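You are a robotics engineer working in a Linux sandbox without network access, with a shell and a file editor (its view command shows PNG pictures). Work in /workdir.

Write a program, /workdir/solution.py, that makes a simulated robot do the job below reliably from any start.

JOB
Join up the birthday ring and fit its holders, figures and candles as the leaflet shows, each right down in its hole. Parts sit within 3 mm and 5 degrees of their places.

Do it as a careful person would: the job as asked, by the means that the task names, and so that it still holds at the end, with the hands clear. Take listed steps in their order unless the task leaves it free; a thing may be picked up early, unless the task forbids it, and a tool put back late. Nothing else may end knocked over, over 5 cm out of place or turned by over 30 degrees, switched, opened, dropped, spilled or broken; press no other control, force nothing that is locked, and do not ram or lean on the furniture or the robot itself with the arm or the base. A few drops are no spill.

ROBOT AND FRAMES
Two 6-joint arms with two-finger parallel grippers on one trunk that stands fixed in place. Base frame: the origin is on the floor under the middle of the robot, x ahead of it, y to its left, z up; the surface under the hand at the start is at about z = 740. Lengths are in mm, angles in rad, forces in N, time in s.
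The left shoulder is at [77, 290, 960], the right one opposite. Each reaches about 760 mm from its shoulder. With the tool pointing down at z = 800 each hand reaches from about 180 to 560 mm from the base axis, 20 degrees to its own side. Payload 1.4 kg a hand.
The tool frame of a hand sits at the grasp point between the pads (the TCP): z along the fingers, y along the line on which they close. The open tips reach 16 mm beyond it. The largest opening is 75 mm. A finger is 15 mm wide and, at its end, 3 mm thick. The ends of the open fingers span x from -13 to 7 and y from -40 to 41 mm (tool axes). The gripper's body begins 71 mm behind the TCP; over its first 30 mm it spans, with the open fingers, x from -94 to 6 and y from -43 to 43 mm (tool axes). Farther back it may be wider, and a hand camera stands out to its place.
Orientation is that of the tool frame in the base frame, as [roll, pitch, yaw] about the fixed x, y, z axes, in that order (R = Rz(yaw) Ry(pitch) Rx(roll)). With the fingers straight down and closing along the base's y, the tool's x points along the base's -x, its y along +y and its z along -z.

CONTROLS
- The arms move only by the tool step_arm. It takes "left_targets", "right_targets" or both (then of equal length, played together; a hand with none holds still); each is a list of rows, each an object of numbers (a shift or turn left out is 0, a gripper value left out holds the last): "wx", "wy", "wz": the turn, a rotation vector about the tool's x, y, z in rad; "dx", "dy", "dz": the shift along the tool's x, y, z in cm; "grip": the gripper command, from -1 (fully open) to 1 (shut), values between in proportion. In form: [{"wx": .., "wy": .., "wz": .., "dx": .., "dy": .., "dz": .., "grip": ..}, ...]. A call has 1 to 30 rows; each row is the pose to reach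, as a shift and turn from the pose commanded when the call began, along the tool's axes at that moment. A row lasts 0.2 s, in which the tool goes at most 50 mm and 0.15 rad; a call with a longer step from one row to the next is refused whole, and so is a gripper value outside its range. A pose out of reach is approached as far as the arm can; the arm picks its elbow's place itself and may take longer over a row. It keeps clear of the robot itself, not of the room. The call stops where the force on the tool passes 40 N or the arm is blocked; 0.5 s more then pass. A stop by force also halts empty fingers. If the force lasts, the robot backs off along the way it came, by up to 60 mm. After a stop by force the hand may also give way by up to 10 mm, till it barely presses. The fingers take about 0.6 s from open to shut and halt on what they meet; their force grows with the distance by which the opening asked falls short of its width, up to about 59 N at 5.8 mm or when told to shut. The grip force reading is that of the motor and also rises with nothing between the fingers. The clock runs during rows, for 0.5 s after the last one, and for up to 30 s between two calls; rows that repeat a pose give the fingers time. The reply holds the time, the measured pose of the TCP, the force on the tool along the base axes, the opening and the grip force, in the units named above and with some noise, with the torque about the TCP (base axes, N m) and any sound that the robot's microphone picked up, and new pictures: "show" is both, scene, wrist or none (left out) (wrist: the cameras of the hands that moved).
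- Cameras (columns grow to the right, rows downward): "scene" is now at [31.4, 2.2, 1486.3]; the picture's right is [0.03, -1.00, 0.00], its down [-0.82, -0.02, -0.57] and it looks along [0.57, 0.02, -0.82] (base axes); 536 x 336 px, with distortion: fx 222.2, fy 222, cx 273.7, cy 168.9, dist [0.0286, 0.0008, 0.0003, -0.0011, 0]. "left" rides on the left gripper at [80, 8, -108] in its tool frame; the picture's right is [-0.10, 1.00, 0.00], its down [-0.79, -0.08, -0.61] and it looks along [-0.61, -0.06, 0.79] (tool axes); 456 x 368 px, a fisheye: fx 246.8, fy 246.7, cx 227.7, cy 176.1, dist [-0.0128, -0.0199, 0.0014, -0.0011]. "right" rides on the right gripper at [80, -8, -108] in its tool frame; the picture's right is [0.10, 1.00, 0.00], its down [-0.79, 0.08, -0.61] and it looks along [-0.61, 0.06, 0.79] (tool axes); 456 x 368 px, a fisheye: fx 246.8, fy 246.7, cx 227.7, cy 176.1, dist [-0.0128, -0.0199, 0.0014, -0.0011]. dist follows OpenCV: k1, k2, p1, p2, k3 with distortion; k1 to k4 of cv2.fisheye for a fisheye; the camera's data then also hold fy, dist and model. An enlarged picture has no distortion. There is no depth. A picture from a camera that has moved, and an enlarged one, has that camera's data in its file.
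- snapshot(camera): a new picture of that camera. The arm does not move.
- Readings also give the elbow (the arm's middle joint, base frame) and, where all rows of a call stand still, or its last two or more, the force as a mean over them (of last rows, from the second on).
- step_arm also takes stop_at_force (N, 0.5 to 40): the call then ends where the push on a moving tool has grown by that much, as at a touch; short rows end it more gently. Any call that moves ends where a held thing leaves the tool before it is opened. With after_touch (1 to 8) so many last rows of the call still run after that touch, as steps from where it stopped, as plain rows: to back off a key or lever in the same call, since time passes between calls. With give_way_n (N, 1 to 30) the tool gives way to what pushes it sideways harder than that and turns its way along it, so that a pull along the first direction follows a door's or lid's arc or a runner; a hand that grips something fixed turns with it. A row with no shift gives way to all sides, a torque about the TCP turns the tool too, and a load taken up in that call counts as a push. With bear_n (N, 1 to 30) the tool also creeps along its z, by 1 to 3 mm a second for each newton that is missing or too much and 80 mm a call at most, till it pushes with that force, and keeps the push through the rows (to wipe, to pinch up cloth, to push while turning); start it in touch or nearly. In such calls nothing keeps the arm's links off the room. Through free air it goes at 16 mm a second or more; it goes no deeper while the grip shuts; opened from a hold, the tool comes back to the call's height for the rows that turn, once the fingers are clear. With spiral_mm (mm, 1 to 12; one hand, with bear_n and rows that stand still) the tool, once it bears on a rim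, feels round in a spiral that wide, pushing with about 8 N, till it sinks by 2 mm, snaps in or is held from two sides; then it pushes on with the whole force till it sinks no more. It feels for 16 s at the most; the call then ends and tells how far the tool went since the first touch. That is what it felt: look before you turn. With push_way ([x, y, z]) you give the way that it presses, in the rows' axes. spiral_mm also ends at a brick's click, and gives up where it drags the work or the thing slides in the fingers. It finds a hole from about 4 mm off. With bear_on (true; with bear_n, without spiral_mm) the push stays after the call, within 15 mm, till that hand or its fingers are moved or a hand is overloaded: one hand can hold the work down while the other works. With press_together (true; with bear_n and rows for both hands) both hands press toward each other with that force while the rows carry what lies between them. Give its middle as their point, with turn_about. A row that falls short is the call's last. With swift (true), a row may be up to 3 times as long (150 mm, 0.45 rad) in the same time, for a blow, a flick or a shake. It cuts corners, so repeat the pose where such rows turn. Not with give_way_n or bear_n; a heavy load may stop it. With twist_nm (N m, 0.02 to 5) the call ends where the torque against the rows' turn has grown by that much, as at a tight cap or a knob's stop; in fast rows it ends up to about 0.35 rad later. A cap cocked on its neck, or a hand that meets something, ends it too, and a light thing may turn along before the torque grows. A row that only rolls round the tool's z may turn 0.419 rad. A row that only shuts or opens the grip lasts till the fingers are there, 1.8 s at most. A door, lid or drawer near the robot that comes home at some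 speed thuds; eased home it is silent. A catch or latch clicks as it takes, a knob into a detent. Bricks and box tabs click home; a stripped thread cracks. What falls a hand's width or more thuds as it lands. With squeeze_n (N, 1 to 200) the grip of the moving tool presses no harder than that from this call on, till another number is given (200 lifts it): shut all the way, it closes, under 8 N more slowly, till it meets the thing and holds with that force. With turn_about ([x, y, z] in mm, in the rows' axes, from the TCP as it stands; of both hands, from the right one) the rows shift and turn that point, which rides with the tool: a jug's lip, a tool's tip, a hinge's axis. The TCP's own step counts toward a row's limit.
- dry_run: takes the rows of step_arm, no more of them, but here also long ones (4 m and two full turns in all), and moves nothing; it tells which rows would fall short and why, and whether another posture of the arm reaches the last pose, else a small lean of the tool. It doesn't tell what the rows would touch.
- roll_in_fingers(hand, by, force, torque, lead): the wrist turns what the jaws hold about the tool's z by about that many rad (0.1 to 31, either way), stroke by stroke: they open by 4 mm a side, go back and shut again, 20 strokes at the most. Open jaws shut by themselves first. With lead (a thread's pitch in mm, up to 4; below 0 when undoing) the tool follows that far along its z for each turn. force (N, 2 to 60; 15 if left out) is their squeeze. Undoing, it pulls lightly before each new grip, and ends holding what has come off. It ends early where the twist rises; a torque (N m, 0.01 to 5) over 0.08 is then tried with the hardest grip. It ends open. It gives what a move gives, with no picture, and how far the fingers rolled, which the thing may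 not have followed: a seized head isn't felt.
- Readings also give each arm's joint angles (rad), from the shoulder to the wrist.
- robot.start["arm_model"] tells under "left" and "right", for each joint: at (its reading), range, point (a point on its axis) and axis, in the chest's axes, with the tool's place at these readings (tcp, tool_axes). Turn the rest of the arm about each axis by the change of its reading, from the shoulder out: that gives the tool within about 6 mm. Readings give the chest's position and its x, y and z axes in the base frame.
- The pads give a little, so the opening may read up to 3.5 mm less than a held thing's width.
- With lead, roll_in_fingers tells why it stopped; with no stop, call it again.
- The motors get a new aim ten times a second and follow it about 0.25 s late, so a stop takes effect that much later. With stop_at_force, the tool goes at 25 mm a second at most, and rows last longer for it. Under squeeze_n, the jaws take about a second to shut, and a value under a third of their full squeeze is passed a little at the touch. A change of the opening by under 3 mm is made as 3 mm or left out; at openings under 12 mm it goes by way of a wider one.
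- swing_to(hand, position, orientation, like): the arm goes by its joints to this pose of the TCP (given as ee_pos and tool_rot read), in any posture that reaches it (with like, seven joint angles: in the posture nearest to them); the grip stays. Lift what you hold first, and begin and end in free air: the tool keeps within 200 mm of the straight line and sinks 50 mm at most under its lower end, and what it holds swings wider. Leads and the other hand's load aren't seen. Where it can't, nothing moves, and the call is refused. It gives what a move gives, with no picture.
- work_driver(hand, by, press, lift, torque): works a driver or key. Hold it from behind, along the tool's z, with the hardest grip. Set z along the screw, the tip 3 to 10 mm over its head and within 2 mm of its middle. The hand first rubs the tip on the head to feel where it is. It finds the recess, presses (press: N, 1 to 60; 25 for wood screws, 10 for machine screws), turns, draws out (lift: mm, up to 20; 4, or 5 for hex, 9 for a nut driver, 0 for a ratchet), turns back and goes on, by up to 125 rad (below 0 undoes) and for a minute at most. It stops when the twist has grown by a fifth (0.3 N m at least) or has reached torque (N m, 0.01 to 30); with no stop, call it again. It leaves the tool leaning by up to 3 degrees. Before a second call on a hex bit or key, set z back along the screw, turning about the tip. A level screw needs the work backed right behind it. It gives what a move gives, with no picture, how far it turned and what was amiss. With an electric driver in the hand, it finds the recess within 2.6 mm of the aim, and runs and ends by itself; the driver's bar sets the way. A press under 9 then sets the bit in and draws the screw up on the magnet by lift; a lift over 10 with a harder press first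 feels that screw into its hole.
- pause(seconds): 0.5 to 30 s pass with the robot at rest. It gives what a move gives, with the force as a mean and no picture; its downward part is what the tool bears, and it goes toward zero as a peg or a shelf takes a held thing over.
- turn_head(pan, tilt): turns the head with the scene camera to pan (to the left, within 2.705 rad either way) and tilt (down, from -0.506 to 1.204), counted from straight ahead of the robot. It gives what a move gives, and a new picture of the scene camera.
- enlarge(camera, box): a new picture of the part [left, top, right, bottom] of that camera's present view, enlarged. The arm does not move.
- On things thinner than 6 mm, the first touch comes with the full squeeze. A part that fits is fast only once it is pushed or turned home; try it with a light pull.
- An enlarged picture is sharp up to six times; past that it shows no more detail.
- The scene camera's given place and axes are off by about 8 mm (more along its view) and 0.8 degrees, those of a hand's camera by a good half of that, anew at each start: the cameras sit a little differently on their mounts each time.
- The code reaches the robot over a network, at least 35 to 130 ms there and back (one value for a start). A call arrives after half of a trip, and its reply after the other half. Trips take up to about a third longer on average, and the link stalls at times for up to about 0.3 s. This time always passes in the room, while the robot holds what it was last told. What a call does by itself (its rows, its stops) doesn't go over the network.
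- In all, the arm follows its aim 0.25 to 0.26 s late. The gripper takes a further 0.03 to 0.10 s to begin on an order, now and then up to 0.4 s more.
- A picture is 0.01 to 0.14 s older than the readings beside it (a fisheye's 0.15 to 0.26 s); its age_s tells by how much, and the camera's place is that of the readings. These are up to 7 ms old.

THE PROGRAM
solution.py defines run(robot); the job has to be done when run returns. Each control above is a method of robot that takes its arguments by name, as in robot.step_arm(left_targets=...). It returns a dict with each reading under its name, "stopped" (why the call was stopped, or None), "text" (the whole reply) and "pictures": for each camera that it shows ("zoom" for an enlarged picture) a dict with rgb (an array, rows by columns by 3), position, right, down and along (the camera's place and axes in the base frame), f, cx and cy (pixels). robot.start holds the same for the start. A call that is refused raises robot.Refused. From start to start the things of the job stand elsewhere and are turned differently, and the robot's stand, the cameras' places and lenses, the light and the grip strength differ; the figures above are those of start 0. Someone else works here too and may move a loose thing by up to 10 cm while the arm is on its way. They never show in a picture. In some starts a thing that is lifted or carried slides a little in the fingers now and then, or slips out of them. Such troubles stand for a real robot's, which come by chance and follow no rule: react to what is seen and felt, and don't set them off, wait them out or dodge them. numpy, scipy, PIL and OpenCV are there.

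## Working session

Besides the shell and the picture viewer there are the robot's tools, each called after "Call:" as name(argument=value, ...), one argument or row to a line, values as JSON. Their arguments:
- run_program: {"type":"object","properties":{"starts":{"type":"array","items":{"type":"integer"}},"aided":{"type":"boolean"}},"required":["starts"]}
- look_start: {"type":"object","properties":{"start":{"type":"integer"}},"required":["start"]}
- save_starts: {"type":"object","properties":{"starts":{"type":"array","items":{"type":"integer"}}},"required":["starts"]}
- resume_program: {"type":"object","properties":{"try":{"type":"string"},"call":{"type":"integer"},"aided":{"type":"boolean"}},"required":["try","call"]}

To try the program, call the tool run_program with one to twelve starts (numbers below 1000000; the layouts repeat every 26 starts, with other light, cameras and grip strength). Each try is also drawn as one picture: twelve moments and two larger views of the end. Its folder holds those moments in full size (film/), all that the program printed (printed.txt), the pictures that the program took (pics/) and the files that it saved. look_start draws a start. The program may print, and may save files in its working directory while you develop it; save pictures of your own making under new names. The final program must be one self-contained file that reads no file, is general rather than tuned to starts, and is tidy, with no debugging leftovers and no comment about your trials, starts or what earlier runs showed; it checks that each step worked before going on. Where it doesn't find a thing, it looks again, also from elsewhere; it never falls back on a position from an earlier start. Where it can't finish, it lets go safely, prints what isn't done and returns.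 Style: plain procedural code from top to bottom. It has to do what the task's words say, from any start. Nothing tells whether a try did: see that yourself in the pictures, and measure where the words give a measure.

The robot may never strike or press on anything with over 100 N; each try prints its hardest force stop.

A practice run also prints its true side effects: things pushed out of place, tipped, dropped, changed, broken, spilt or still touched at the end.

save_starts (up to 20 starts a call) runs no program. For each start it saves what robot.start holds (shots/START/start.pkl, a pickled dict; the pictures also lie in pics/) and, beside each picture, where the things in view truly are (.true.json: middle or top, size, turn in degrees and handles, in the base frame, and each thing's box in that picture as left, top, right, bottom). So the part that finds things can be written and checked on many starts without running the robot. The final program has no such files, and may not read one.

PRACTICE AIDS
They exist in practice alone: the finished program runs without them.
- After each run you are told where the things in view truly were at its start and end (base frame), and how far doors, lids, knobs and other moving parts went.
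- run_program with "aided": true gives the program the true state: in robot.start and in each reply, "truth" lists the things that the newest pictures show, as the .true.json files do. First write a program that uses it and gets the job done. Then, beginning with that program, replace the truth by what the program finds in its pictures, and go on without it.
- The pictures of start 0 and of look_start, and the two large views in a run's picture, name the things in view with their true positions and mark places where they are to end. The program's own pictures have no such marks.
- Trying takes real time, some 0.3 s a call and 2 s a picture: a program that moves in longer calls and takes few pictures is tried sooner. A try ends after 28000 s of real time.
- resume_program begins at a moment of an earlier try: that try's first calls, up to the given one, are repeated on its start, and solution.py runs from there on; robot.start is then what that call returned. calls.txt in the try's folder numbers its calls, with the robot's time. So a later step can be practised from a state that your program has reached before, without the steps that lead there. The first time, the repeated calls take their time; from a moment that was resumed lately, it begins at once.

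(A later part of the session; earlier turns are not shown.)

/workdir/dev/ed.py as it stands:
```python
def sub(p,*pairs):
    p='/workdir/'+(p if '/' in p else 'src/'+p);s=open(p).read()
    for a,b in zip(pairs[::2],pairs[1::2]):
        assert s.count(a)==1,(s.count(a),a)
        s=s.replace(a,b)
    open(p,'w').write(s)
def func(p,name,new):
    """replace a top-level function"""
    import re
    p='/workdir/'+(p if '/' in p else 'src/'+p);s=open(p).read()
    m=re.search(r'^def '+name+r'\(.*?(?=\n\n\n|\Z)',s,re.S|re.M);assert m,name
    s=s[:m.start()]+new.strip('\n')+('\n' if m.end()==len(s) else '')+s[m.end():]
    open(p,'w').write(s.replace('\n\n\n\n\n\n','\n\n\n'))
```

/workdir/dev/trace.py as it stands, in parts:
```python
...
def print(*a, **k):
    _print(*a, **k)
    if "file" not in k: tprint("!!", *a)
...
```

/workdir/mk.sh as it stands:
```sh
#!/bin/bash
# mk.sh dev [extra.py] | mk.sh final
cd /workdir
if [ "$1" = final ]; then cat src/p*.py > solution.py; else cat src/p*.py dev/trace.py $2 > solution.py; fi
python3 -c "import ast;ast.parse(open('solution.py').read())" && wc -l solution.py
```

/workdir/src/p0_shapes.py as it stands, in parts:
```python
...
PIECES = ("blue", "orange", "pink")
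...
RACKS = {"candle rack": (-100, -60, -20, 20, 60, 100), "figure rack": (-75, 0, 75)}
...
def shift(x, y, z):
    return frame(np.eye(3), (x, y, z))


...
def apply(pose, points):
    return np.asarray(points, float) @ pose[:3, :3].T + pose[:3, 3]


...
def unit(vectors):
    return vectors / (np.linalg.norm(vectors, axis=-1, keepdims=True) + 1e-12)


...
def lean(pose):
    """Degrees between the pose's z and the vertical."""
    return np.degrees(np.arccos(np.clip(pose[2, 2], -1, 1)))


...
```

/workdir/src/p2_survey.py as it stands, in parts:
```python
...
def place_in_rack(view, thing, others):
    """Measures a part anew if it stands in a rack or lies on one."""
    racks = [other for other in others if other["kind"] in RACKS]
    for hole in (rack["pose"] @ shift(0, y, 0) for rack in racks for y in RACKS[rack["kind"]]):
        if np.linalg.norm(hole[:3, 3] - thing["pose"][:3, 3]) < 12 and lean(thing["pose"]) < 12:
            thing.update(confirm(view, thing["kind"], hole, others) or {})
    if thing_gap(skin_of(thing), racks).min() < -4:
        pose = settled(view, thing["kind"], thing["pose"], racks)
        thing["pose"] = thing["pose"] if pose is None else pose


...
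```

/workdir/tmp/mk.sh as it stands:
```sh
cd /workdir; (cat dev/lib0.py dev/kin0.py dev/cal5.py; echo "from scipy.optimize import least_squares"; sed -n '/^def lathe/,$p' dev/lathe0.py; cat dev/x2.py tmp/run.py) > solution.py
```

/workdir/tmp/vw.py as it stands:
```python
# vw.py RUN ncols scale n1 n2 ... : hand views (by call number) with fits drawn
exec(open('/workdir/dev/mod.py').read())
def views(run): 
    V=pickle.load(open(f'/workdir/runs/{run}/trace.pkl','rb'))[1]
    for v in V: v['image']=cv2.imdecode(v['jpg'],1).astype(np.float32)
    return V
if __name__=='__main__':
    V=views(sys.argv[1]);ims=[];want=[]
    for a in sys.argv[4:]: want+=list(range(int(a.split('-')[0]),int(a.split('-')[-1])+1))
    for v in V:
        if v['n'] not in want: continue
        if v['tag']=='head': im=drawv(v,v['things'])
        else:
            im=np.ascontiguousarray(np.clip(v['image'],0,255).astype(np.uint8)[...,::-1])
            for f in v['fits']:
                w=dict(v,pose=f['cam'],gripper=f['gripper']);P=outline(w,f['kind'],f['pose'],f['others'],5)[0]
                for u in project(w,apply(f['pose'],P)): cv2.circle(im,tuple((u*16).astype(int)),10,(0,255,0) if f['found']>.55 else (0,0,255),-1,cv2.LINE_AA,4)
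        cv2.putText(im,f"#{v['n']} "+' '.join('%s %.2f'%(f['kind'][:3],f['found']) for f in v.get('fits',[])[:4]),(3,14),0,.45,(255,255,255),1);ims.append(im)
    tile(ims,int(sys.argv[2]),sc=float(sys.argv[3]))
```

View /workdir/tmp/b.png

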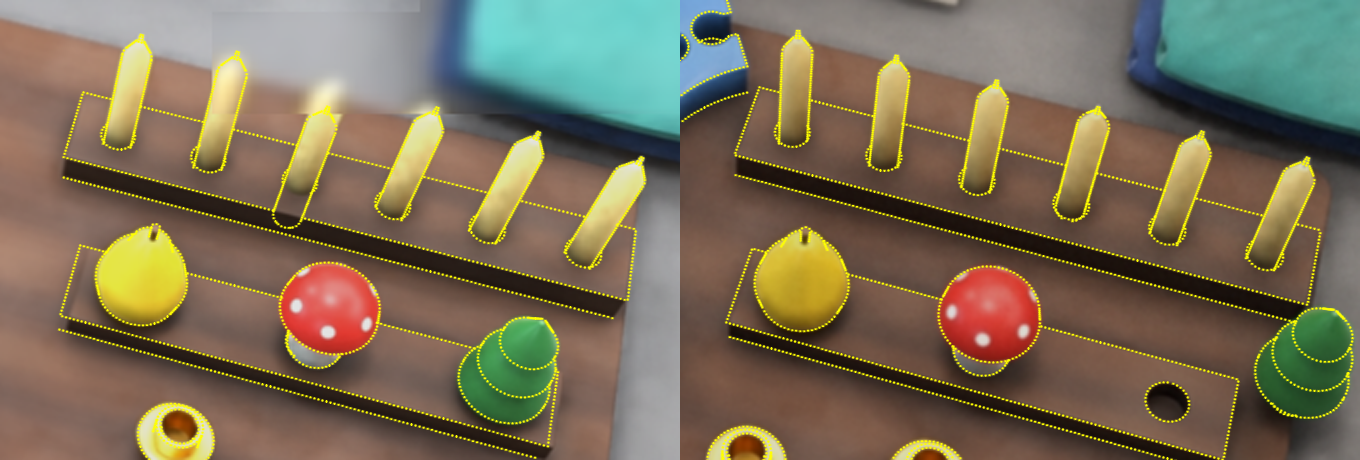

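```bash
cd /workdir && cat > tmp/e.py <<'E'
exec(open('/workdir/dev/ed.py').read())
sub('p2_survey.py','''    for hole in (rack["pose"] @ shift(0, y, 0) for rack in racks for y in RACKS[rack["kind"]]):
        if np.linalg.norm(hole[:3, 3] - thing["pose"][:3, 3]) < 12 and lean(thing["pose"]) < 12:
''','''    foot = thing["pose"][:3, 3]
    for hole in (rack["pose"] @ shift(0, y, 0) for rack in racks for y in RACKS[rack["kind"]]):
        if np.linalg.norm(np.cross(hole[:3, 3] - foot, unit(view["pose"][:3, 3] - foot))) < 14 and lean(thing["pose"]) < 12:
''')
E
python3 tmp/e.py; ./mk.sh dev
```

```text
1867 solution.py
```

Call:
run_program(
  starts=[5,14],
)

```text
start 5: the program ran to its end; ended at 461 s after 305 calls; force stops 0; side effects: birthday holder1 on the floor; picture: runs/016_start5/film.png
truly, at the start (base frame, mm): blue ring piece middle [430.0, 205.0, 758.0], turned -90.0 degrees; orange ring piece middle [504.0, 549.0, 758.0], turned 14.0 degrees; pink ring piece middle [270.0, 541.0, 758.0], turned 68.0 degrees; candle holder middle [335.0, 15.0, 760.0], turned -90.0 degrees; birthday candle middle [485.0, 40.0, 792.0], turned -90.0 degrees; candle holder middle [335.0, -60.0, 760.0], turned -90.0 degrees; birthday candle middle [485.0, 0.0, 792.0], turned -90.0 degrees; candle holder middle [335.0, -135.0, 760.0], turned -90.0 degrees; birthday candle middle [485.0, -40.0, 792.0], turned -90.0 degrees; candle holder middle [267.0, 15.0, 760.0], turned -90.0 degrees; birthday candle middle [485.0, -80.0, 792.0], turned -90.0 degrees; candle holder middle [267.0, -60.0, 760.0], turned -90.0 degrees; birthday candle middle [485.0, -120.0, 792.0], turned -90.0 degrees; candle holder middle [267.0, -135.0, 760.0], turned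 -90.0 degrees; birthday candle middle [485.0, -160.0, 792.0], turned -90.0 degrees; toadstool figure middle [410.0, -60.0, 777.0], turned -90.0 degrees
truly, at the end (base frame, mm): blue ring piece middle [435.0, 200.0, 758.0], turned -93.0 degrees; orange ring piece middle [333.0, 267.0, 758.0], turned 26.0 degrees; pink ring piece middle [326.0, 146.0, 758.0], turned 146.0 degrees; candle holder middle [-160.0, 559.0, 12.0], turned 21.0 degrees; birthday candle middle [485.0, 40.0, 792.0], turned -90.0 degrees; candle holder middle [335.0, -60.0, 760.0], turned -90.0 degrees; birthday candle middle [485.0, 0.0, 792.0], turned -90.0 degrees; candle holder middle [335.0, -135.0, 760.0], turned -90.0 degrees; birthday candle middle [485.0, -40.0, 792.0], turned -90.0 degrees; candle holder middle [267.0, 15.0, 760.0], turned -90.0 degrees; birthday candle middle [485.0, -80.0, 792.0], turned -90.0 degrees; candle holder middle [267.0, -60.0, 760.0], turned -90.0 degrees; birthday candle middle [485.0, -120.0, 792.0], turned -90.0 degrees; candle holder middle [437.0, 258.0, 768.0], turned -33.0 degrees; birthday candle middle [485.0, -160.0, 792.0], turned -90.0 degrees; toadstool figure middle [410.0, -60.0, 777.0], turned -90.0 degrees
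Taking stock again: the holder can't be brought there as it is held
Taking stock again: there is no way to move the blue
Taking stock again: there is no way to move the blue
Taking stock again: there is no way to move the blue
Taking stock again: there is no way to move the blue
Taking stock again: there is no way to move the blue
Taking stock again: there is no way to move the blue
Taking stock again: there is no way to move the blue
Taking stock again: there is no way to move the blue
Taking stock again: there is no way to move the blue
Taking stock again: there is no way to move the blue
Not done: blue, orange, pink, holder, toadstool, fir, pear, candle
t 461.2 calls 305

start 14: the program ran to its end; ended at 565 s after 322 calls; force stops 0; side effects: none; picture: runs/016_start14/film.png
truly, at the start (base frame, mm): blue ring piece middle [480.0, 205.0, 758.0], turned -90.0 degrees; orange ring piece middle [541.0, 559.0, 758.0], turned 53.0 degrees; pink ring piece middle [343.0, 507.0, 758.0], turned -60.0 degrees; candle holder middle [385.0, 15.0, 760.0], turned -90.0 degrees; birthday candle middle [535.0, 40.0, 792.0], turned -90.0 degrees; candle holder middle [427.0, -50.0, 760.0], turned -86.0 degrees; birthday candle middle [535.0, 0.0, 792.0], turned -90.0 degrees; candle holder middle [340.0, -204.0, 752.0], turned 2.0 degrees; birthday candle middle [535.0, -40.0, 792.0], turned -90.0 degrees; candle holder middle [317.0, 15.0, 760.0], turned -90.0 degrees; birthday candle middle [535.0, -80.0, 792.0], turned -90.0 degrees; candle holder middle [317.0, -60.0, 760.0], turned -90.0 degrees; birthday candle middle [535.0, -120.0, 792.0], turned -90.0 degrees; candle holder middle [317.0, -135.0, 760.0], turned -90.0 degrees; birthday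 candle middle [535.0, -160.0, 792.0], turned -90.0 degrees; toadstool figure middle [491.0, -104.0, 777.0], turned 78.0 degrees
truly, at the end (base frame, mm): blue ring piece middle [482.0, 207.0, 758.0], turned -90.0 degrees; orange ring piece middle [385.0, 443.0, 758.0], turned 30.0 degrees; pink ring piece middle [377.0, 146.0, 758.0], turned 150.0 degrees; candle holder middle [481.0, 265.0, 768.0], turned -69.0 degrees; birthday candle middle [535.0, 40.0, 792.0], turned -90.0 degrees; candle holder middle [427.0, -50.0, 760.0], turned -86.0 degrees; birthday candle middle [535.0, 0.0, 792.0], turned -90.0 degrees; candle holder middle [340.0, -204.0, 752.0], turned 2.0 degrees; birthday candle middle [535.0, -40.0, 792.0], turned -90.0 degrees; candle holder middle [435.0, 471.0, 768.0], turned -42.0 degrees; birthday candle middle [535.0, -80.0, 792.0], turned -90.0 degrees; candle holder middle [345.0, 23.0, 760.0], turned -72.0 degrees; birthday candle middle [535.0, -120.0, 792.0], turned -90.0 degrees; candle holder middle [317.0, -135.0, 760.0], turned -90.0 degrees; birthday candle middle [535.0, -160.0, 792.0], turned -90.0 degrees; toadstool figure middle [491.0, -104.0, 777.0], turned 78.0 degrees
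Taking stock again: the holder can't be brought there as it is held
Taking stock again: the orange does not show in the fingers
Taking stock again: there is no way to move the orange
Taking stock again: there is no way to move the orange
Taking stock again: there is no way to move the orange
Taking stock again: there is no way to move the orange
Taking stock again: there is no way to move the orange
Taking stock again: there is no way to move the orange
Taking stock again: there is no way to move the orange
Taking stock again: there is no way to move the orange
Taking stock again: there is no way to move the orange
Not done: orange, pink, holder, toadstool, fir, pear, candle
t 564.3 calls 322
```

```bash
cd /workdir; grep -n "brought" -B32 -A14 runs/016_start5/trace.txt | cut -c1-250
```

```text
156- 249.9   ease [  1.6  -0.4 -15.9] err [-0.1 -0.2 -0.8] F [0.1, -0.7, 0.3]
157- 249.9    #136 see blue f=639 found 0.87 d [ 0.  -0.  -0.  -0.1 -0.4  0.2] sd [0.1 0.1 0.1 0.1 0.  0.2]
158- 249.9    #136 see holder f=639 found 0.91 d [ 0.   0.1 -0.  -0.  -0.  -0.1] sd [0.2 0.2 4.  0.1 0.1 0.1]
159- 249.9   offset beside 0.21 above 14.09 [-0.2  0.  14.1] tilt 0.4 
160- 253.8   ease [-0.1 -0.2 -7.9] err [-0.4  0.3 -2. ] F [1.7, -0.4, 1.5]
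161- 253.8    #138 see blue f=620 found 0.90 d [-0.  -0.1  0.1  0.2  0.4 -0.2] sd [0.1 0.1 0.1 0.1 0.  0.2]
162- 253.8    #138 see holder f=620 found 0.88 d [ 0.1 -0.  -0.   0.   0.  -0. ] sd [0.3 0.2 4.  0.2 0.1 0.1]
163- 253.8   offset beside 0.42 above 4.28 [-0.4 -0.1  4.3] tilt 0.7 
164- 257.5   ease [ 0.5  0.2 -5.6] err [0.5 0.2 1.8] F [0.0, -0.2, 1.5]
165- 257.5    #140 see blue f=609 found 0.89 d [-0.  -0.   0.   0.   0.4 -0.2] sd [0.1 0.1 0.1 0.1 0.  0.2]
166- 257.5    #140 see holder f=609 found 0.86 d [-0.1 -0.5 -0.   0.2 -0.   0.1] sd [0.3 0.2 4.  0.2 0.1 0.1]
167- 257.5   offset beside 0.50 above 0.25 [ 0.5 -0.1  0.3] tilt 1.3 
168- 263.0   ease [ 0.  -0.  21.9] err [-0.6 -0.8 -1.4] F [-1.2, 0.3, -0.5]
169- 263.0    #144 see blue f=653 found 0.88 d [-0.3  0.2 -0.1 -0.7  0.3  0.4] sd [0.1 0.1 0.1 0.1 0.  0.2]
170- 263.0    #144 see holder f=653 found 0.90 d [ 0.7  0.2  0.  -0.2  0.4 -0.5] sd [0.2 0.2 3.  0.2 0.1 0.2]
171- 263.0   placed; done: True off [0.48 0.09] lean 1.8
172- 263.0 PICK #144 holder left [346.  26. 748.] tilt 9 cost 5.4 
173- 275.8   travel to [345.  27. 803.] err [ 0.3  0.1 -0.3]
174- 275.8    #147 see holder f=1198 found 0.96 d [-0.3 -0.9 -0.7 -1.1  0.4  1.5] sd [ 0.2  0.2 10.7  0.1  0.1  0.2]
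175- 279.5   ease [ -2.    0.4 -20.2] err [-0.3 -0.2 -0.2] F [-1.6, 0.8, 1.1]
176- 279.5    #149 see holder f=1425 found 0.94 d [-0.   0.  -1.  -0.8 -1.1  0.2] sd [0.2 0.2 3.5 0.1 0.1 0.1]
177- 284.8   ease [-0.6 -0.9 24.2] err [-0.6  0.9 -0.3] F [2.6, -2.0, -0.6]
178- 284.8   picked 17.6
179- 284.8 PLACE #151 holder [393. 304. 755.] tilt 9
180- 291.4   travel to [392. 305. 816.] err [ 0.6 -0.4 -0.3]
181- 291.4    #154 see orange f=666 found 0.85 d [ 0.9  0.7 -0.7 -1.2  0.9 -0.8] sd [0.2 0.1 0.  0.1 0.1 0.3]
182- 291.4    #154 see holder f=666 found 0.86 d [-0.   0.   0.  -0.2  1.1  0.3] sd [0.2 0.2 4.  0.1 0.1 0.1]
183- 291.4   offset beside 0.64 above 27.74 [-0.1  0.4 27.8] tilt 2.8 
184- 295.2   ease [  0.4  -1.2 -12.7] err [-0.5  0.  -0.8] F [-0.7, 0.1, -0.9]
185- 295.2    #156 see orange f=638 found 0.89 d [-0.2 -0.   0.   0.2  0.2  0.2] sd [0.2 0.1 0.  0.1 0.1 0.3]
186- 295.2    #156 see holder f=638 found 0.89 d [-0.1  0.   0.  -0.2  0.   0.2] sd [0.2 0.2 4.  0.1 0.1 0.1]
187- 295.2   offset beside 1.06 above 14.35 [-1.  -0.4 14.4] tilt 5.5 
188: 295.2 !! Taking stock again: the holder can't be brought there as it is held
189- 304.1 SURVEY 20 missing ['blue', 'orange', 'pink', 'holder', 'toadstool', 'fir', 'pear', 'candle'] hol(66,576,1006/7) blu(374,215,750/2) ora(373,215,749/2) pin(374,216,749/2) toa(421,-49,748/0) fir(442,-192,741/1) pea(422,27,748/0) can(497,-109,
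190- 304.1 !! Taking stock again: there is no way to move the blue
191- 315.7 SURVEY 20 missing ['blue', 'orange', 'pink', 'holder', 'toadstool', 'fir', 'pear', 'candle'] hol(65,576,1006/7) blu(373,215,750/2) ora(373,215,750/2) pin(374,216,749/2) toa(421,-49,748/0) fir(442,-192,741/0) pea(422,27,748/0) can(497,-109,
192- 315.7 !! Taking stock again: there is no way to move the blue
193- 327.1 SURVEY 20 missing ['blue', 'orange', 'pink', 'holder', 'toadstool', 'fir', 'pear', 'candle'] hol(65,576,1006/7) blu(373,215,750/2) ora(373,215,750/2) pin(374,216,749/2) toa(421,-49,748/0) fir(442,-192,741/0) pea(422,27,748/0) can(497,-109,
194- 327.1 !! Taking stock again: there is no way to move the blue
195- 337.0 SURVEY 20 missing ['blue', 'orange', 'pink', 'holder', 'toadstool', 'fir', 'pear', 'candle'] hol(65,576,1006/7) blu(373,215,750/2) ora(373,215,751/2) pin(374,216,749/2) toa(421,-49,748/0) fir(442,-192,741/1) pea(422,27,748/0) can(497,-109,
196- 337.0 !! Taking stock again: there is no way to move the blue
197- 347.8 SURVEY 20 missing ['blue', 'orange', 'pink', 'holder', 'toadstool', 'fir', 'pear', 'candle'] hol(65,576,1006/7) blu(373,215,750/2) ora(373,215,751/2) pin(374,216,749/2) toa(421,-49,748/0) fir(442,-192,741/1) pea(422,27,748/0) can(497,-109,
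198- 347.8 !! Taking stock again: there is no way to move the blue
199- 359.7 SURVEY 20 missing ['blue', 'orange', 'pink', 'holder', 'toadstool', 'fir', 'pear', 'candle'] hol(65,576,1006/7) blu(373,215,750/2) ora(373,215,751/2) pin(374,216,749/2) toa(421,-49,748/0) fir(442,-192,741/1) pea(422,27,748/0) can(497,-109,
200- 359.7 !! Taking stock again: there is no way to move the blue
201- 371.0 SURVEY 20 missing ['blue', 'orange', 'pink', 'holder', 'toadstool', 'fir', 'pear', 'candle'] hol(65,576,1006/7) blu(373,215,750/2) ora(373,215,751/2) pin(374,216,749/2) toa(421,-49,748/0) fir(442,-192,741/0) pea(422,27,748/0) can(497,-109,
202- 371.0 !! Taking stock again: there is no way to move the blue
```

View /workdir/runs/016_start5/film.png

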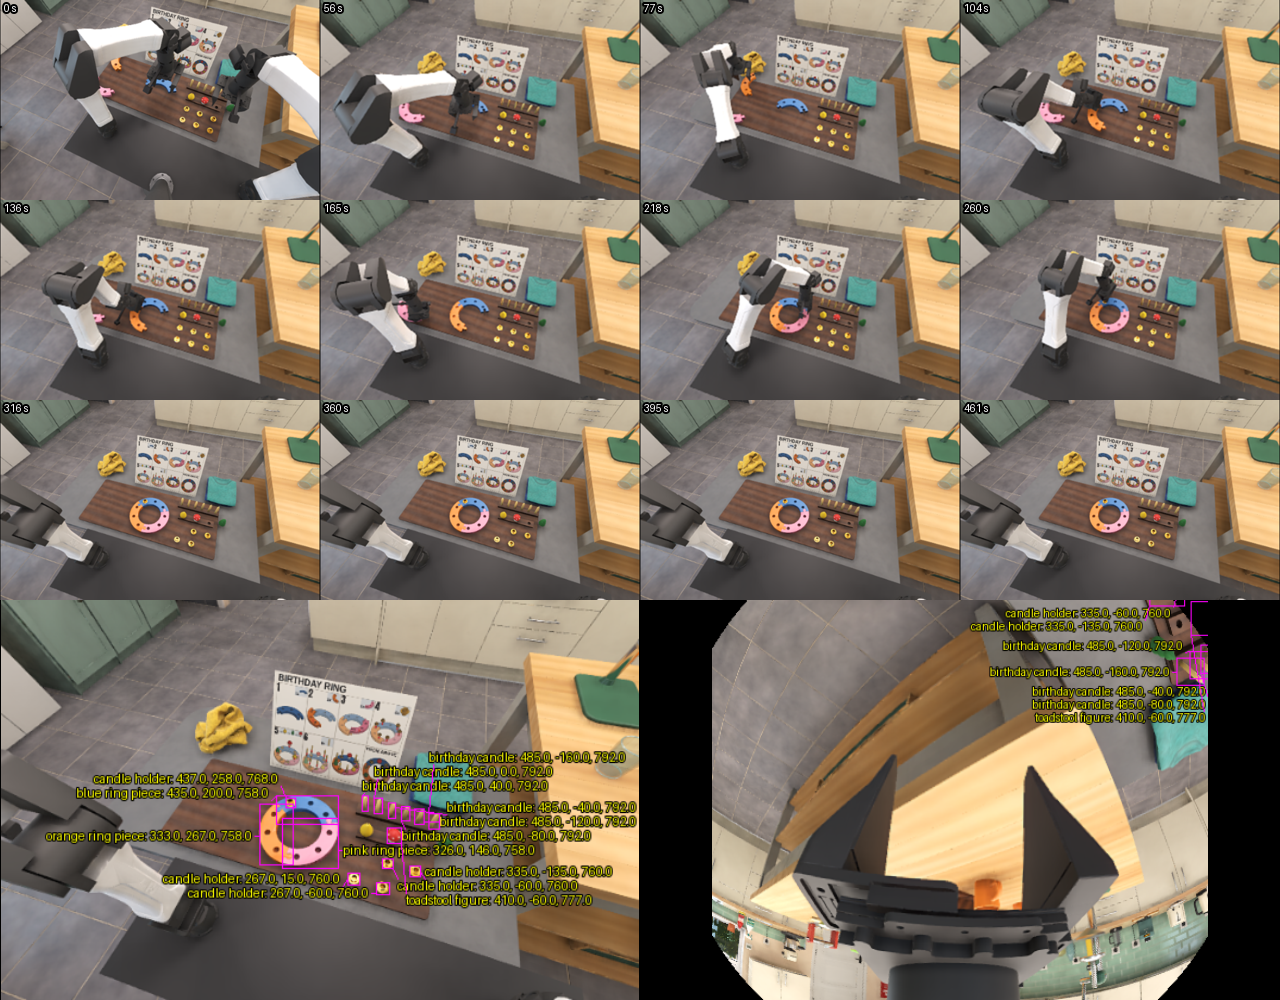

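```bash
cd /workdir && grep -E "SURVEY|PICK|PLACE|!!|CAL|placed|mount" runs/016_start5/trace.txt | cut -c1-150 | head -22;  grep -E "SURVEY|PICK|PLACE|!!|CAL|placed|mount" runs/016_start14/trace.txt | cut -c1-150 | head -40; grep "brought" -B12 runs/016_start14/trace.txt | cut -c1-150; cat > tmp/t.py <<'E'
exec(open('/workdir/tmp/vw.py').read().split("if __name__")[0])
for run in ('016_start5','016_start14'):
  for v in views(run)[::3]:
    if v['n']>230: break
    print(v['n'],v['tag'],' '.join('%s z%.1f l%.1f e%.2f'%(t['kind'][:2],apply(t['pose'],(74,0,0))[2],lean(t['pose']),np.degrees(t['error'][0,0]**.5)) for t in v['things'] if t['kind'] in PIECES), v.get('angles',np.zeros(1)).round())
E
python3 tmp/t.py
```

```text
  10.9 SURVEY 20 missing ['orange', 'pink', 'holder', 'toadstool', 'fir', 'pear', 'candle'] ora(530,493,748/0) pin(344,526,748/0) toa(421,-49,748/0) f
  50.9 mount left 1.00 [-0.25 -0.05  0.08 -0.81  1.8  -4.22]
  58.7 mount left 1.00 [-0.25 -0.05  0.08 -0.81  1.8  -4.22]
  66.7 mount left 1.00 [-0.25 -0.05  0.08 -0.81  1.8  -4.22]
  66.7 CAL left 25 [ 0.22 -0.64 -0.63 -3.17  0.27  0.7   0.11  0.1  -0.26  0.65 -4.62 11.79  0.12]
  66.7 PICK #28 orange left [530. 493. 748.] tilt 15 cost 1.9 
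  77.1   NOT PICKED 71.1
  77.1 PICK #32 orange left [528. 495. 742.] tilt 39 cost 10.3 
  97.7 PLACE #42 orange [370. 216. 748.] tilt 40
 146.4   placed; done: True off [1.47 0.93] lean 0.0
 146.4 PICK #78 pink left [344. 526. 748.] tilt 0 cost 5.1 
 165.5 PLACE #86 pink [372. 216. 747.] tilt 0
 208.2   placed; done: True off [1.53 0.78] lean 0.0
 208.2 PICK #121 holder left [ 278. -121.  751.] tilt 8 cost 5.4 
 238.2 PLACE #131 holder [443. 270. 756.] tilt 10
 263.0   placed; done: True off [0.48 0.09] lean 1.8
 263.0 PICK #144 holder left [346.  26. 748.] tilt 9 cost 5.4 
 284.8 PLACE #151 holder [393. 304. 755.] tilt 9
 295.2 !! Taking stock again: the holder can't be brought there as it is held
 304.1 SURVEY 20 missing ['blue', 'orange', 'pink', 'holder', 'toadstool', 'fir', 'pear', 'candle'] hol(66,576,1006/7) blu(374,215,750/2) ora(373,215,
 304.1 !! Taking stock again: there is no way to move the blue
 315.7 SURVEY 20 missing ['blue', 'orange', 'pink', 'holder', 'toadstool', 'fir', 'pear', 'candle'] hol(65,576,1006/7) blu(373,215,750/2) ora(373,215,
  10.3 SURVEY 20 missing ['orange', 'pink', 'holder', 'toadstool', 'fir', 'pear', 'candle'] ora(589,512,748/0) pin(275,468,748/0) toa(485,-109,749/0) 
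  50.5 mount left 0.94 [-0.21  0.38  0.09  2.59  1.8  -4.56]
  57.9 mount left 0.97 [-0.29  0.37 -0.03  2.64  1.47 -4.59]
  65.5 mount left 0.98 [-0.28  0.41  0.03  2.54  1.59 -4.58]
  65.5 CAL left 25 [ 0.91  0.02 -1.07  1.2   2.37 -0.88  0.08  0.13 -0.08  0.68 -3.27 -0.63  0.23]
  65.5 PICK #25 orange left [589. 512. 748.] tilt 15 cost 2.0 
  89.6 PLACE #35 orange [403. 200. 748.] tilt 15
 119.1   placed; done: True off [0.86 0.68] lean 0.0
 119.1 PICK #59 pink left [275. 468. 748.] tilt 5 cost 2.6 
 139.9 PLACE #68 pink [404. 199. 748.] tilt 5
 173.8   placed; done: True off [0.34 0.71] lean 0.0
 173.8 PICK #96 holder left [379.  10. 749.] tilt 9 cost 5.4 
 202.3 PLACE #106 holder [472. 258. 756.] tilt 10
 226.9   placed; done: True off [0.04 0.13] lean 0.3
 226.9 PICK #119 holder left [311.  10. 750.] tilt 10 cost 5.4 
 249.3 PLACE #126 holder [419. 287. 756.] tilt 9
 286.6   placed; done: True off [ 0.33 -0.36] lean 0.0
 286.6 PICK #145 holder left [311. -65. 749.] tilt 10 cost 5.4 
 313.9 PLACE #156 holder [473. 142. 755.] tilt 9
 319.9 !! Taking stock again: the holder can't be brought there as it is held
 330.3 SURVEY 20 missing ['orange', 'holder', 'toadstool', 'fir', 'pear', 'candle'] hol(71,544,1003/0) ora(403,198,751/0) toa(485,-109,749/0) fir(484,
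 330.3 PLACE #172 holder [337.  19. 748.] tilt 10
 361.9   placed; done: False off [124.49  -7.56] lean 0.0
 361.9 PICK #182 orange left [403. 198. 751.] tilt 4 cost 1.2 
 385.4   NOT PICKED 75.0
 385.4 PICK #194 holder left [420. 290. 756.] tilt 5 cost 5.1 rest
 410.2   NOT PICKED 74.9
 410.2 PICK #204 orange left [402. 203. 750.] tilt 4 cost 2.8 
 433.9 PLACE #212 orange [405. 198. 750.] tilt 6
 438.5 !! Taking stock again: the orange does not show in the fingers
 447.7 SURVEY 19 missing ['orange', 'pink', 'holder', 'toadstool', 'fir', 'pear', 'candle'] ora(161,546,1020/4) pin(413,211,733/0) toa(485,-109,749/1)
 447.7 PLACE #229 orange [412. 378. 748.] tilt 4
 481.1   placed; done: False off [173.88  49.47] lean 0.0
 481.1 !! Taking stock again: there is no way to move the orange
 490.4 SURVEY 20 missing ['orange', 'pink', 'holder', 'toadstool', 'fir', 'pear', 'candle'] ora(412,378,748/0) pin(420,211,723/0) toa(485,-109,749/1) 
 490.4 !! Taking stock again: there is no way to move the orange
 500.2 SURVEY 20 missing ['orange', 'pink', 'holder', 'toadstool', 'fir', 'pear', 'candle'] ora(412,378,748/0) pin(422,211,718/0) toa(485,-109,749/1) 
 500.2 !! Taking stock again: there is no way to move the orange
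 511.3 SURVEY 20 missing ['orange', 'pink', 'holder', 'toadstool', 'fir', 'pear', 'candle'] ora(412,378,748/0) pin(424,211,716/0) toa(485,-109,749/1) 
 511.3 !! Taking stock again: there is no way to move the orange
 302.4    #150 see holder f=1293 found 0.91 d [ 0.2  0.1 -0.  -1.6  0.6 -0.8] sd [0.2 0.2 2.5 0.1 0.1 0.1]
 305.4   ease [-1.1 -0.1 -0.7] err [-0.5  1.  -0.9] F [-0.8, 0.9, -0.5]
 305.4    #152 see holder f=1312 found 0.92 d [ 0.  -0.   0.7  0.2 -0.2  0.4] sd [0.2 0.2 3.5 0.1 0.1 0.1]
 308.5   ease [ 0.7 -1.3  1.3] err [-0.2 -0.6  0.3] F [0.4, 0.5, -0.4]
 308.5    #154 see holder f=1293 found 0.92 d [ 0.1 -0.   0.5  0.2  0.2 -0.2] sd [0.2 0.2 3.  0.1 0.1 0.1]
 313.9   ease [-0.   1.2 23.2] err [-0.5  0.6 -2. ] F [1.0, -1.5, -0.7]
 313.9   picked 16.9
 313.9 PLACE #156 holder [473. 142. 755.] tilt 9
 319.9   travel to [472. 142. 817.] err [ 0.8 -0.4  0.8]
 319.9    #159 see blue f=681 found 0.73 d [-0.5  0.1 -0.3  0.7 -0.7 -0.1] sd [0.2 0.1 0.1 0.1 0.1 0.3]
 319.9    #159 see holder f=681 found 0.90 d [ 0.  -0.1  0.9 -0.7  0.3 -0.3] sd [0.2 0.2 3.9 0.1 0.1 0.2]
 319.9   offset beside 1.15 above 28.45 [ 0.   1.  28.4] tilt 0.0 
 319.9 !! Taking stock again: the holder can't be brought there as it is held
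19 head bl z748.0 l0.0 e0.03 or z748.0 l0.0 e0.03 pi z748.0 l0.0 e0.03 [0.]
28 left bl z747.8 l0.1 e0.03 or z748.0 l0.0 e0.03 pi z748.0 l0.0 e0.03 [-48.  19. 101.  56.   5.  30.]
38 left bl z747.8 l0.1 e0.03 or z743.0 l0.9 e0.03 pi z748.0 l0.0 e0.03 [33. 73. 42. 49. 34. 57.]
46 left bl z747.8 l0.1 e0.03 or z783.2 l0.2 e0.03 pi z748.0 l0.0 e0.03 [  3.  10. 148. -12.  11.  13.]
51 left bl z747.7 l0.2 e0.03 or z770.8 l0.3 e0.03 pi z748.0 l0.0 e0.03 [  2.  15. 148. -18.  11.  13.]
55 left bl z747.8 l0.2 e0.03 or z770.5 l0.2 e0.03 pi z748.0 l0.0 e0.03 [  2.  14. 148. -17.  11.  13.]
60 left bl z747.7 l0.2 e0.03 or z767.1 l2.0 e0.03 pi z748.0 l0.0 e0.03 [  2.  16. 148. -21.  12.  13.]
64 left bl z747.8 l0.2 e0.03 or z770.6 l0.1 e0.03 pi z748.0 l0.0 e0.03 [  2.  15. 147. -17.  11.  13.]
69 left bl z747.7 l0.2 e0.03 or z747.7 l0.7 e0.03 pi z748.0 l0.0 e0.03 [  2.  21. 147. -23.  11.  14.]
73 left bl z747.6 l0.2 e0.03 or z748.1 l0.7 e0.03 pi z748.0 l0.0 e0.03 [  2.  22. 146. -23.  12.  15.]
82 left bl z747.6 l0.2 e0.03 or z748.0 l0.0 e0.03 pi z748.0 l0.0 e0.03 [ 32.  15. 134.  34.  -0.  98.]
90 left bl z747.6 l0.2 e0.03 or z748.0 l0.0 e0.03 pi z781.2 l1.0 e0.03 [-25.  41.  90.  51.  -1. -38.]
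94 left bl z747.7 l0.2 e0.03 or z747.6 l0.1 e0.03 pi z769.8 l0.7 e0.03 [-25.  43.  91.  50.   1. -38.]
98 left bl z747.7 l0.2 e0.03 or z746.8 l0.2 e0.03 pi z769.7 l0.3 e0.03 [-25.  43.  91.  50.   0. -37.]
102 left bl z747.8 l0.2 e0.03 or z747.1 l0.2 e0.03 pi z770.1 l0.2 e0.03 [-25.  43.  91.  50.   1. -38.]
106 left bl z747.7 l0.2 e0.03 or z747.0 l0.2 e0.03 pi z770.3 l0.4 e0.03 [-25.  43.  90.  51.   1. -38.]
110 left bl z747.7 l0.2 e0.03 or z746.9 l0.2 e0.03 pi z761.6 l0.2 e0.03 [-25.  44.  91.  49.   1. -38.]
114 left bl z747.8 l0.2 e0.03 or z746.4 l0.3 e0.03 pi z748.1 l0.4 e0.03 [-25.  45.  92.  47.   1. -37.]
120 left bl z747.8 l0.3 e0.03 or z746.4 l0.3 e0.03 pi z748.3 l0.4 e0.03 [-24.  42.  90.  51.   1. -37.]
127 left bl z747.8 l0.3 e0.03 or z746.7 l0.2 e0.03 pi z748.0 l0.0 e0.03 [-63.  58.  62.  53.  -0.  -3.]
136 left bl z747.8 l0.2 e0.03 or z746.9 l0.3 e0.03 pi z748.2 l0.1 e0.03 [-7. 37. 96. 41.  1.  5.]
144 left bl z747.8 l0.6 e0.03 or z746.9 l0.6 e0.03 pi z748.1 l0.6 e0.03 [-6. 36. 96. 42.  1.  5.]
154 left bl z747.9 l1.0 e0.03 or z746.9 l1.0 e0.03 pi z748.3 l1.0 e0.03 [ -2.  25. 112.  36.  -1.  -2.]
185 head bl z750.7 l2.9 e1.50 or z750.8 l2.9 e1.50 pi z748.9 l2.9 e1.50 [0.]
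224 head bl z751.2 l2.9 e1.50 or z751.2 l2.9 e1.50 pi z748.9 l2.9 e1.50 [0.]
16 head bl z748.0 l0.0 e0.03 or z748.0 l0.0 e0.03 pi z748.0 l0.0 e0.03 [0.]
25 left bl z747.8 l0.1 e0.03 or z748.0 l0.0 e0.03 pi z748.0 l0.0 e0.03 [-48.  35.  76.  59.   3.  31.]
33 left bl z747.8 l0.1 e0.03 or z746.8 l0.1 e0.03 pi z748.0 l0.0 e0.03 [ 29.  66.  49.  49.  -8. -21.]
41 left bl z747.7 l0.1 e0.03 or z770.2 l0.1 e0.03 pi z748.0 l0.0 e0.03 [ -5.  18. 130.  18. -11. -33.]
45 left bl z747.7 l0.1 e0.03 or z770.5 l0.0 e0.03 pi z748.0 l0.0 e0.03 [ -6.  18. 130.  18. -11. -33.]
50 left bl z747.7 l0.1 e0.03 or z748.0 l0.2 e0.03 pi z748.0 l0.0 e0.03 [ -5.  22. 131.  14. -11. -32.]
54 left bl z747.7 l0.2 e0.03 or z747.8 l0.1 e0.03 pi z748.0 l0.0 e0.03 [ -6.  22. 131.  14. -11. -33.]
62 left bl z747.7 l0.2 e0.03 or z748.0 l0.0 e0.03 pi z748.0 l0.0 e0.03 [ 39.  31. 108.  39.  -7. -79.]
72 left bl z747.7 l0.2 e0.03 or z748.0 l0.0 e0.03 pi z783.5 l0.1 e0.03 [-31.  32. 105.  37.  -3.   0.]
76 left bl z747.8 l0.1 e0.03 or z748.1 l0.1 e0.03 pi z771.3 l0.2 e0.03 [-31.  33. 106.  35.  -2.   0.]
80 left bl z747.8 l0.2 e0.03 or z748.4 l0.1 e0.03 pi z771.1 l0.1 e0.03 [-31.  33. 106.  35.  -2.   0.]
84 left bl z747.8 l0.1 e0.03 or z748.1 l0.1 e0.03 pi z763.1 l0.1 e0.03 [-31.  34. 106.  33.  -2.   0.]
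88 left bl z747.7 l0.2 e0.03 or z748.7 l0.2 e0.03 pi z749.6 l0.1 e0.03 [-31.  36. 106.  31.  -2.   0.]
94 left bl z747.7 l0.2 e0.03 or z748.8 l0.1 e0.03 pi z749.3 l0.1 e0.03 [-31.  33. 105.  36.  -2.   0.]
100 left bl z747.7 l0.2 e0.03 or z748.4 l0.2 e0.03 pi z748.0 l0.0 e0.03 [-42.  44.  83.  42.  -2.  -4.]
109 left bl z747.7 l0.2 e0.03 or z748.4 l0.2 e0.03 pi z748.0 l0.0 e0.03 [-7. 38. 89. 41. -2.  7.]
115 left bl z747.8 l0.1 e0.03 or z748.4 l0.2 e0.03 pi z748.1 l0.0 e0.03 [-7. 42. 91. 36. -2.  7.]
124 left bl z747.8 l0.1 e0.03 or z748.5 l0.2 e0.03 pi z748.1 l0.0 e0.03 [-50.  36. 102.  30.  -2.   0.]
133 left bl z747.1 l0.4 e0.03 or z748.6 l0.5 e0.03 pi z747.4 l0.4 e0.03 [ -3.  30. 106.  33.  -4.  -1.]
139 left bl z747.1 l0.2 e0.03 or z748.5 l0.4 e0.03 pi z747.4 l0.2 e0.03 [ -3.  31. 107.  31.  -4.  -1.]
148 left bl z747.0 l0.0 e0.03 or z748.5 l0.0 e0.03 pi z747.2 l0.0 e0.03 [-56.  45.  80.  42.  -1.   6.]
154 left bl z747.0 l0.0 e0.03 or z748.5 l0.0 e0.03 pi z747.2 l0.0 e0.03 [-56.  48.  81.  40.  -1.   6.]
175 left bl z748.0 l0.0 e0.03 or z751.8 l0.0 e1.50 pi z748.0 l0.0 e0.03 [-46.  37.  96.  35.  -2.   4.]
188 left bl z748.0 l0.0 e0.03 or z749.2 l0.0 e1.50 pi z748.0 l0.0 e0.03 [ -0.  26. 122.  27.  -5. -29.]
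198 left bl z751.6 l0.0 e0.03 pi z749.9 l0.0 e0.03 or z748.9 l0.9 e4.00 [ -2.  32. 101.  39.  -1.   0.]
208 left bl z751.6 l0.0 e0.03 pi z749.9 l0.0 e0.03 or z748.9 l0.9 e4.00 [ -0.  28. 114.  33.  -3. -14.]
216 left bl z751.6 l0.0 e0.03 pi z749.9 l0.0 e0.03 or z784.9 l1.7 e4.00 [ -1.  26. 114.  33.  -3. -14.]
```

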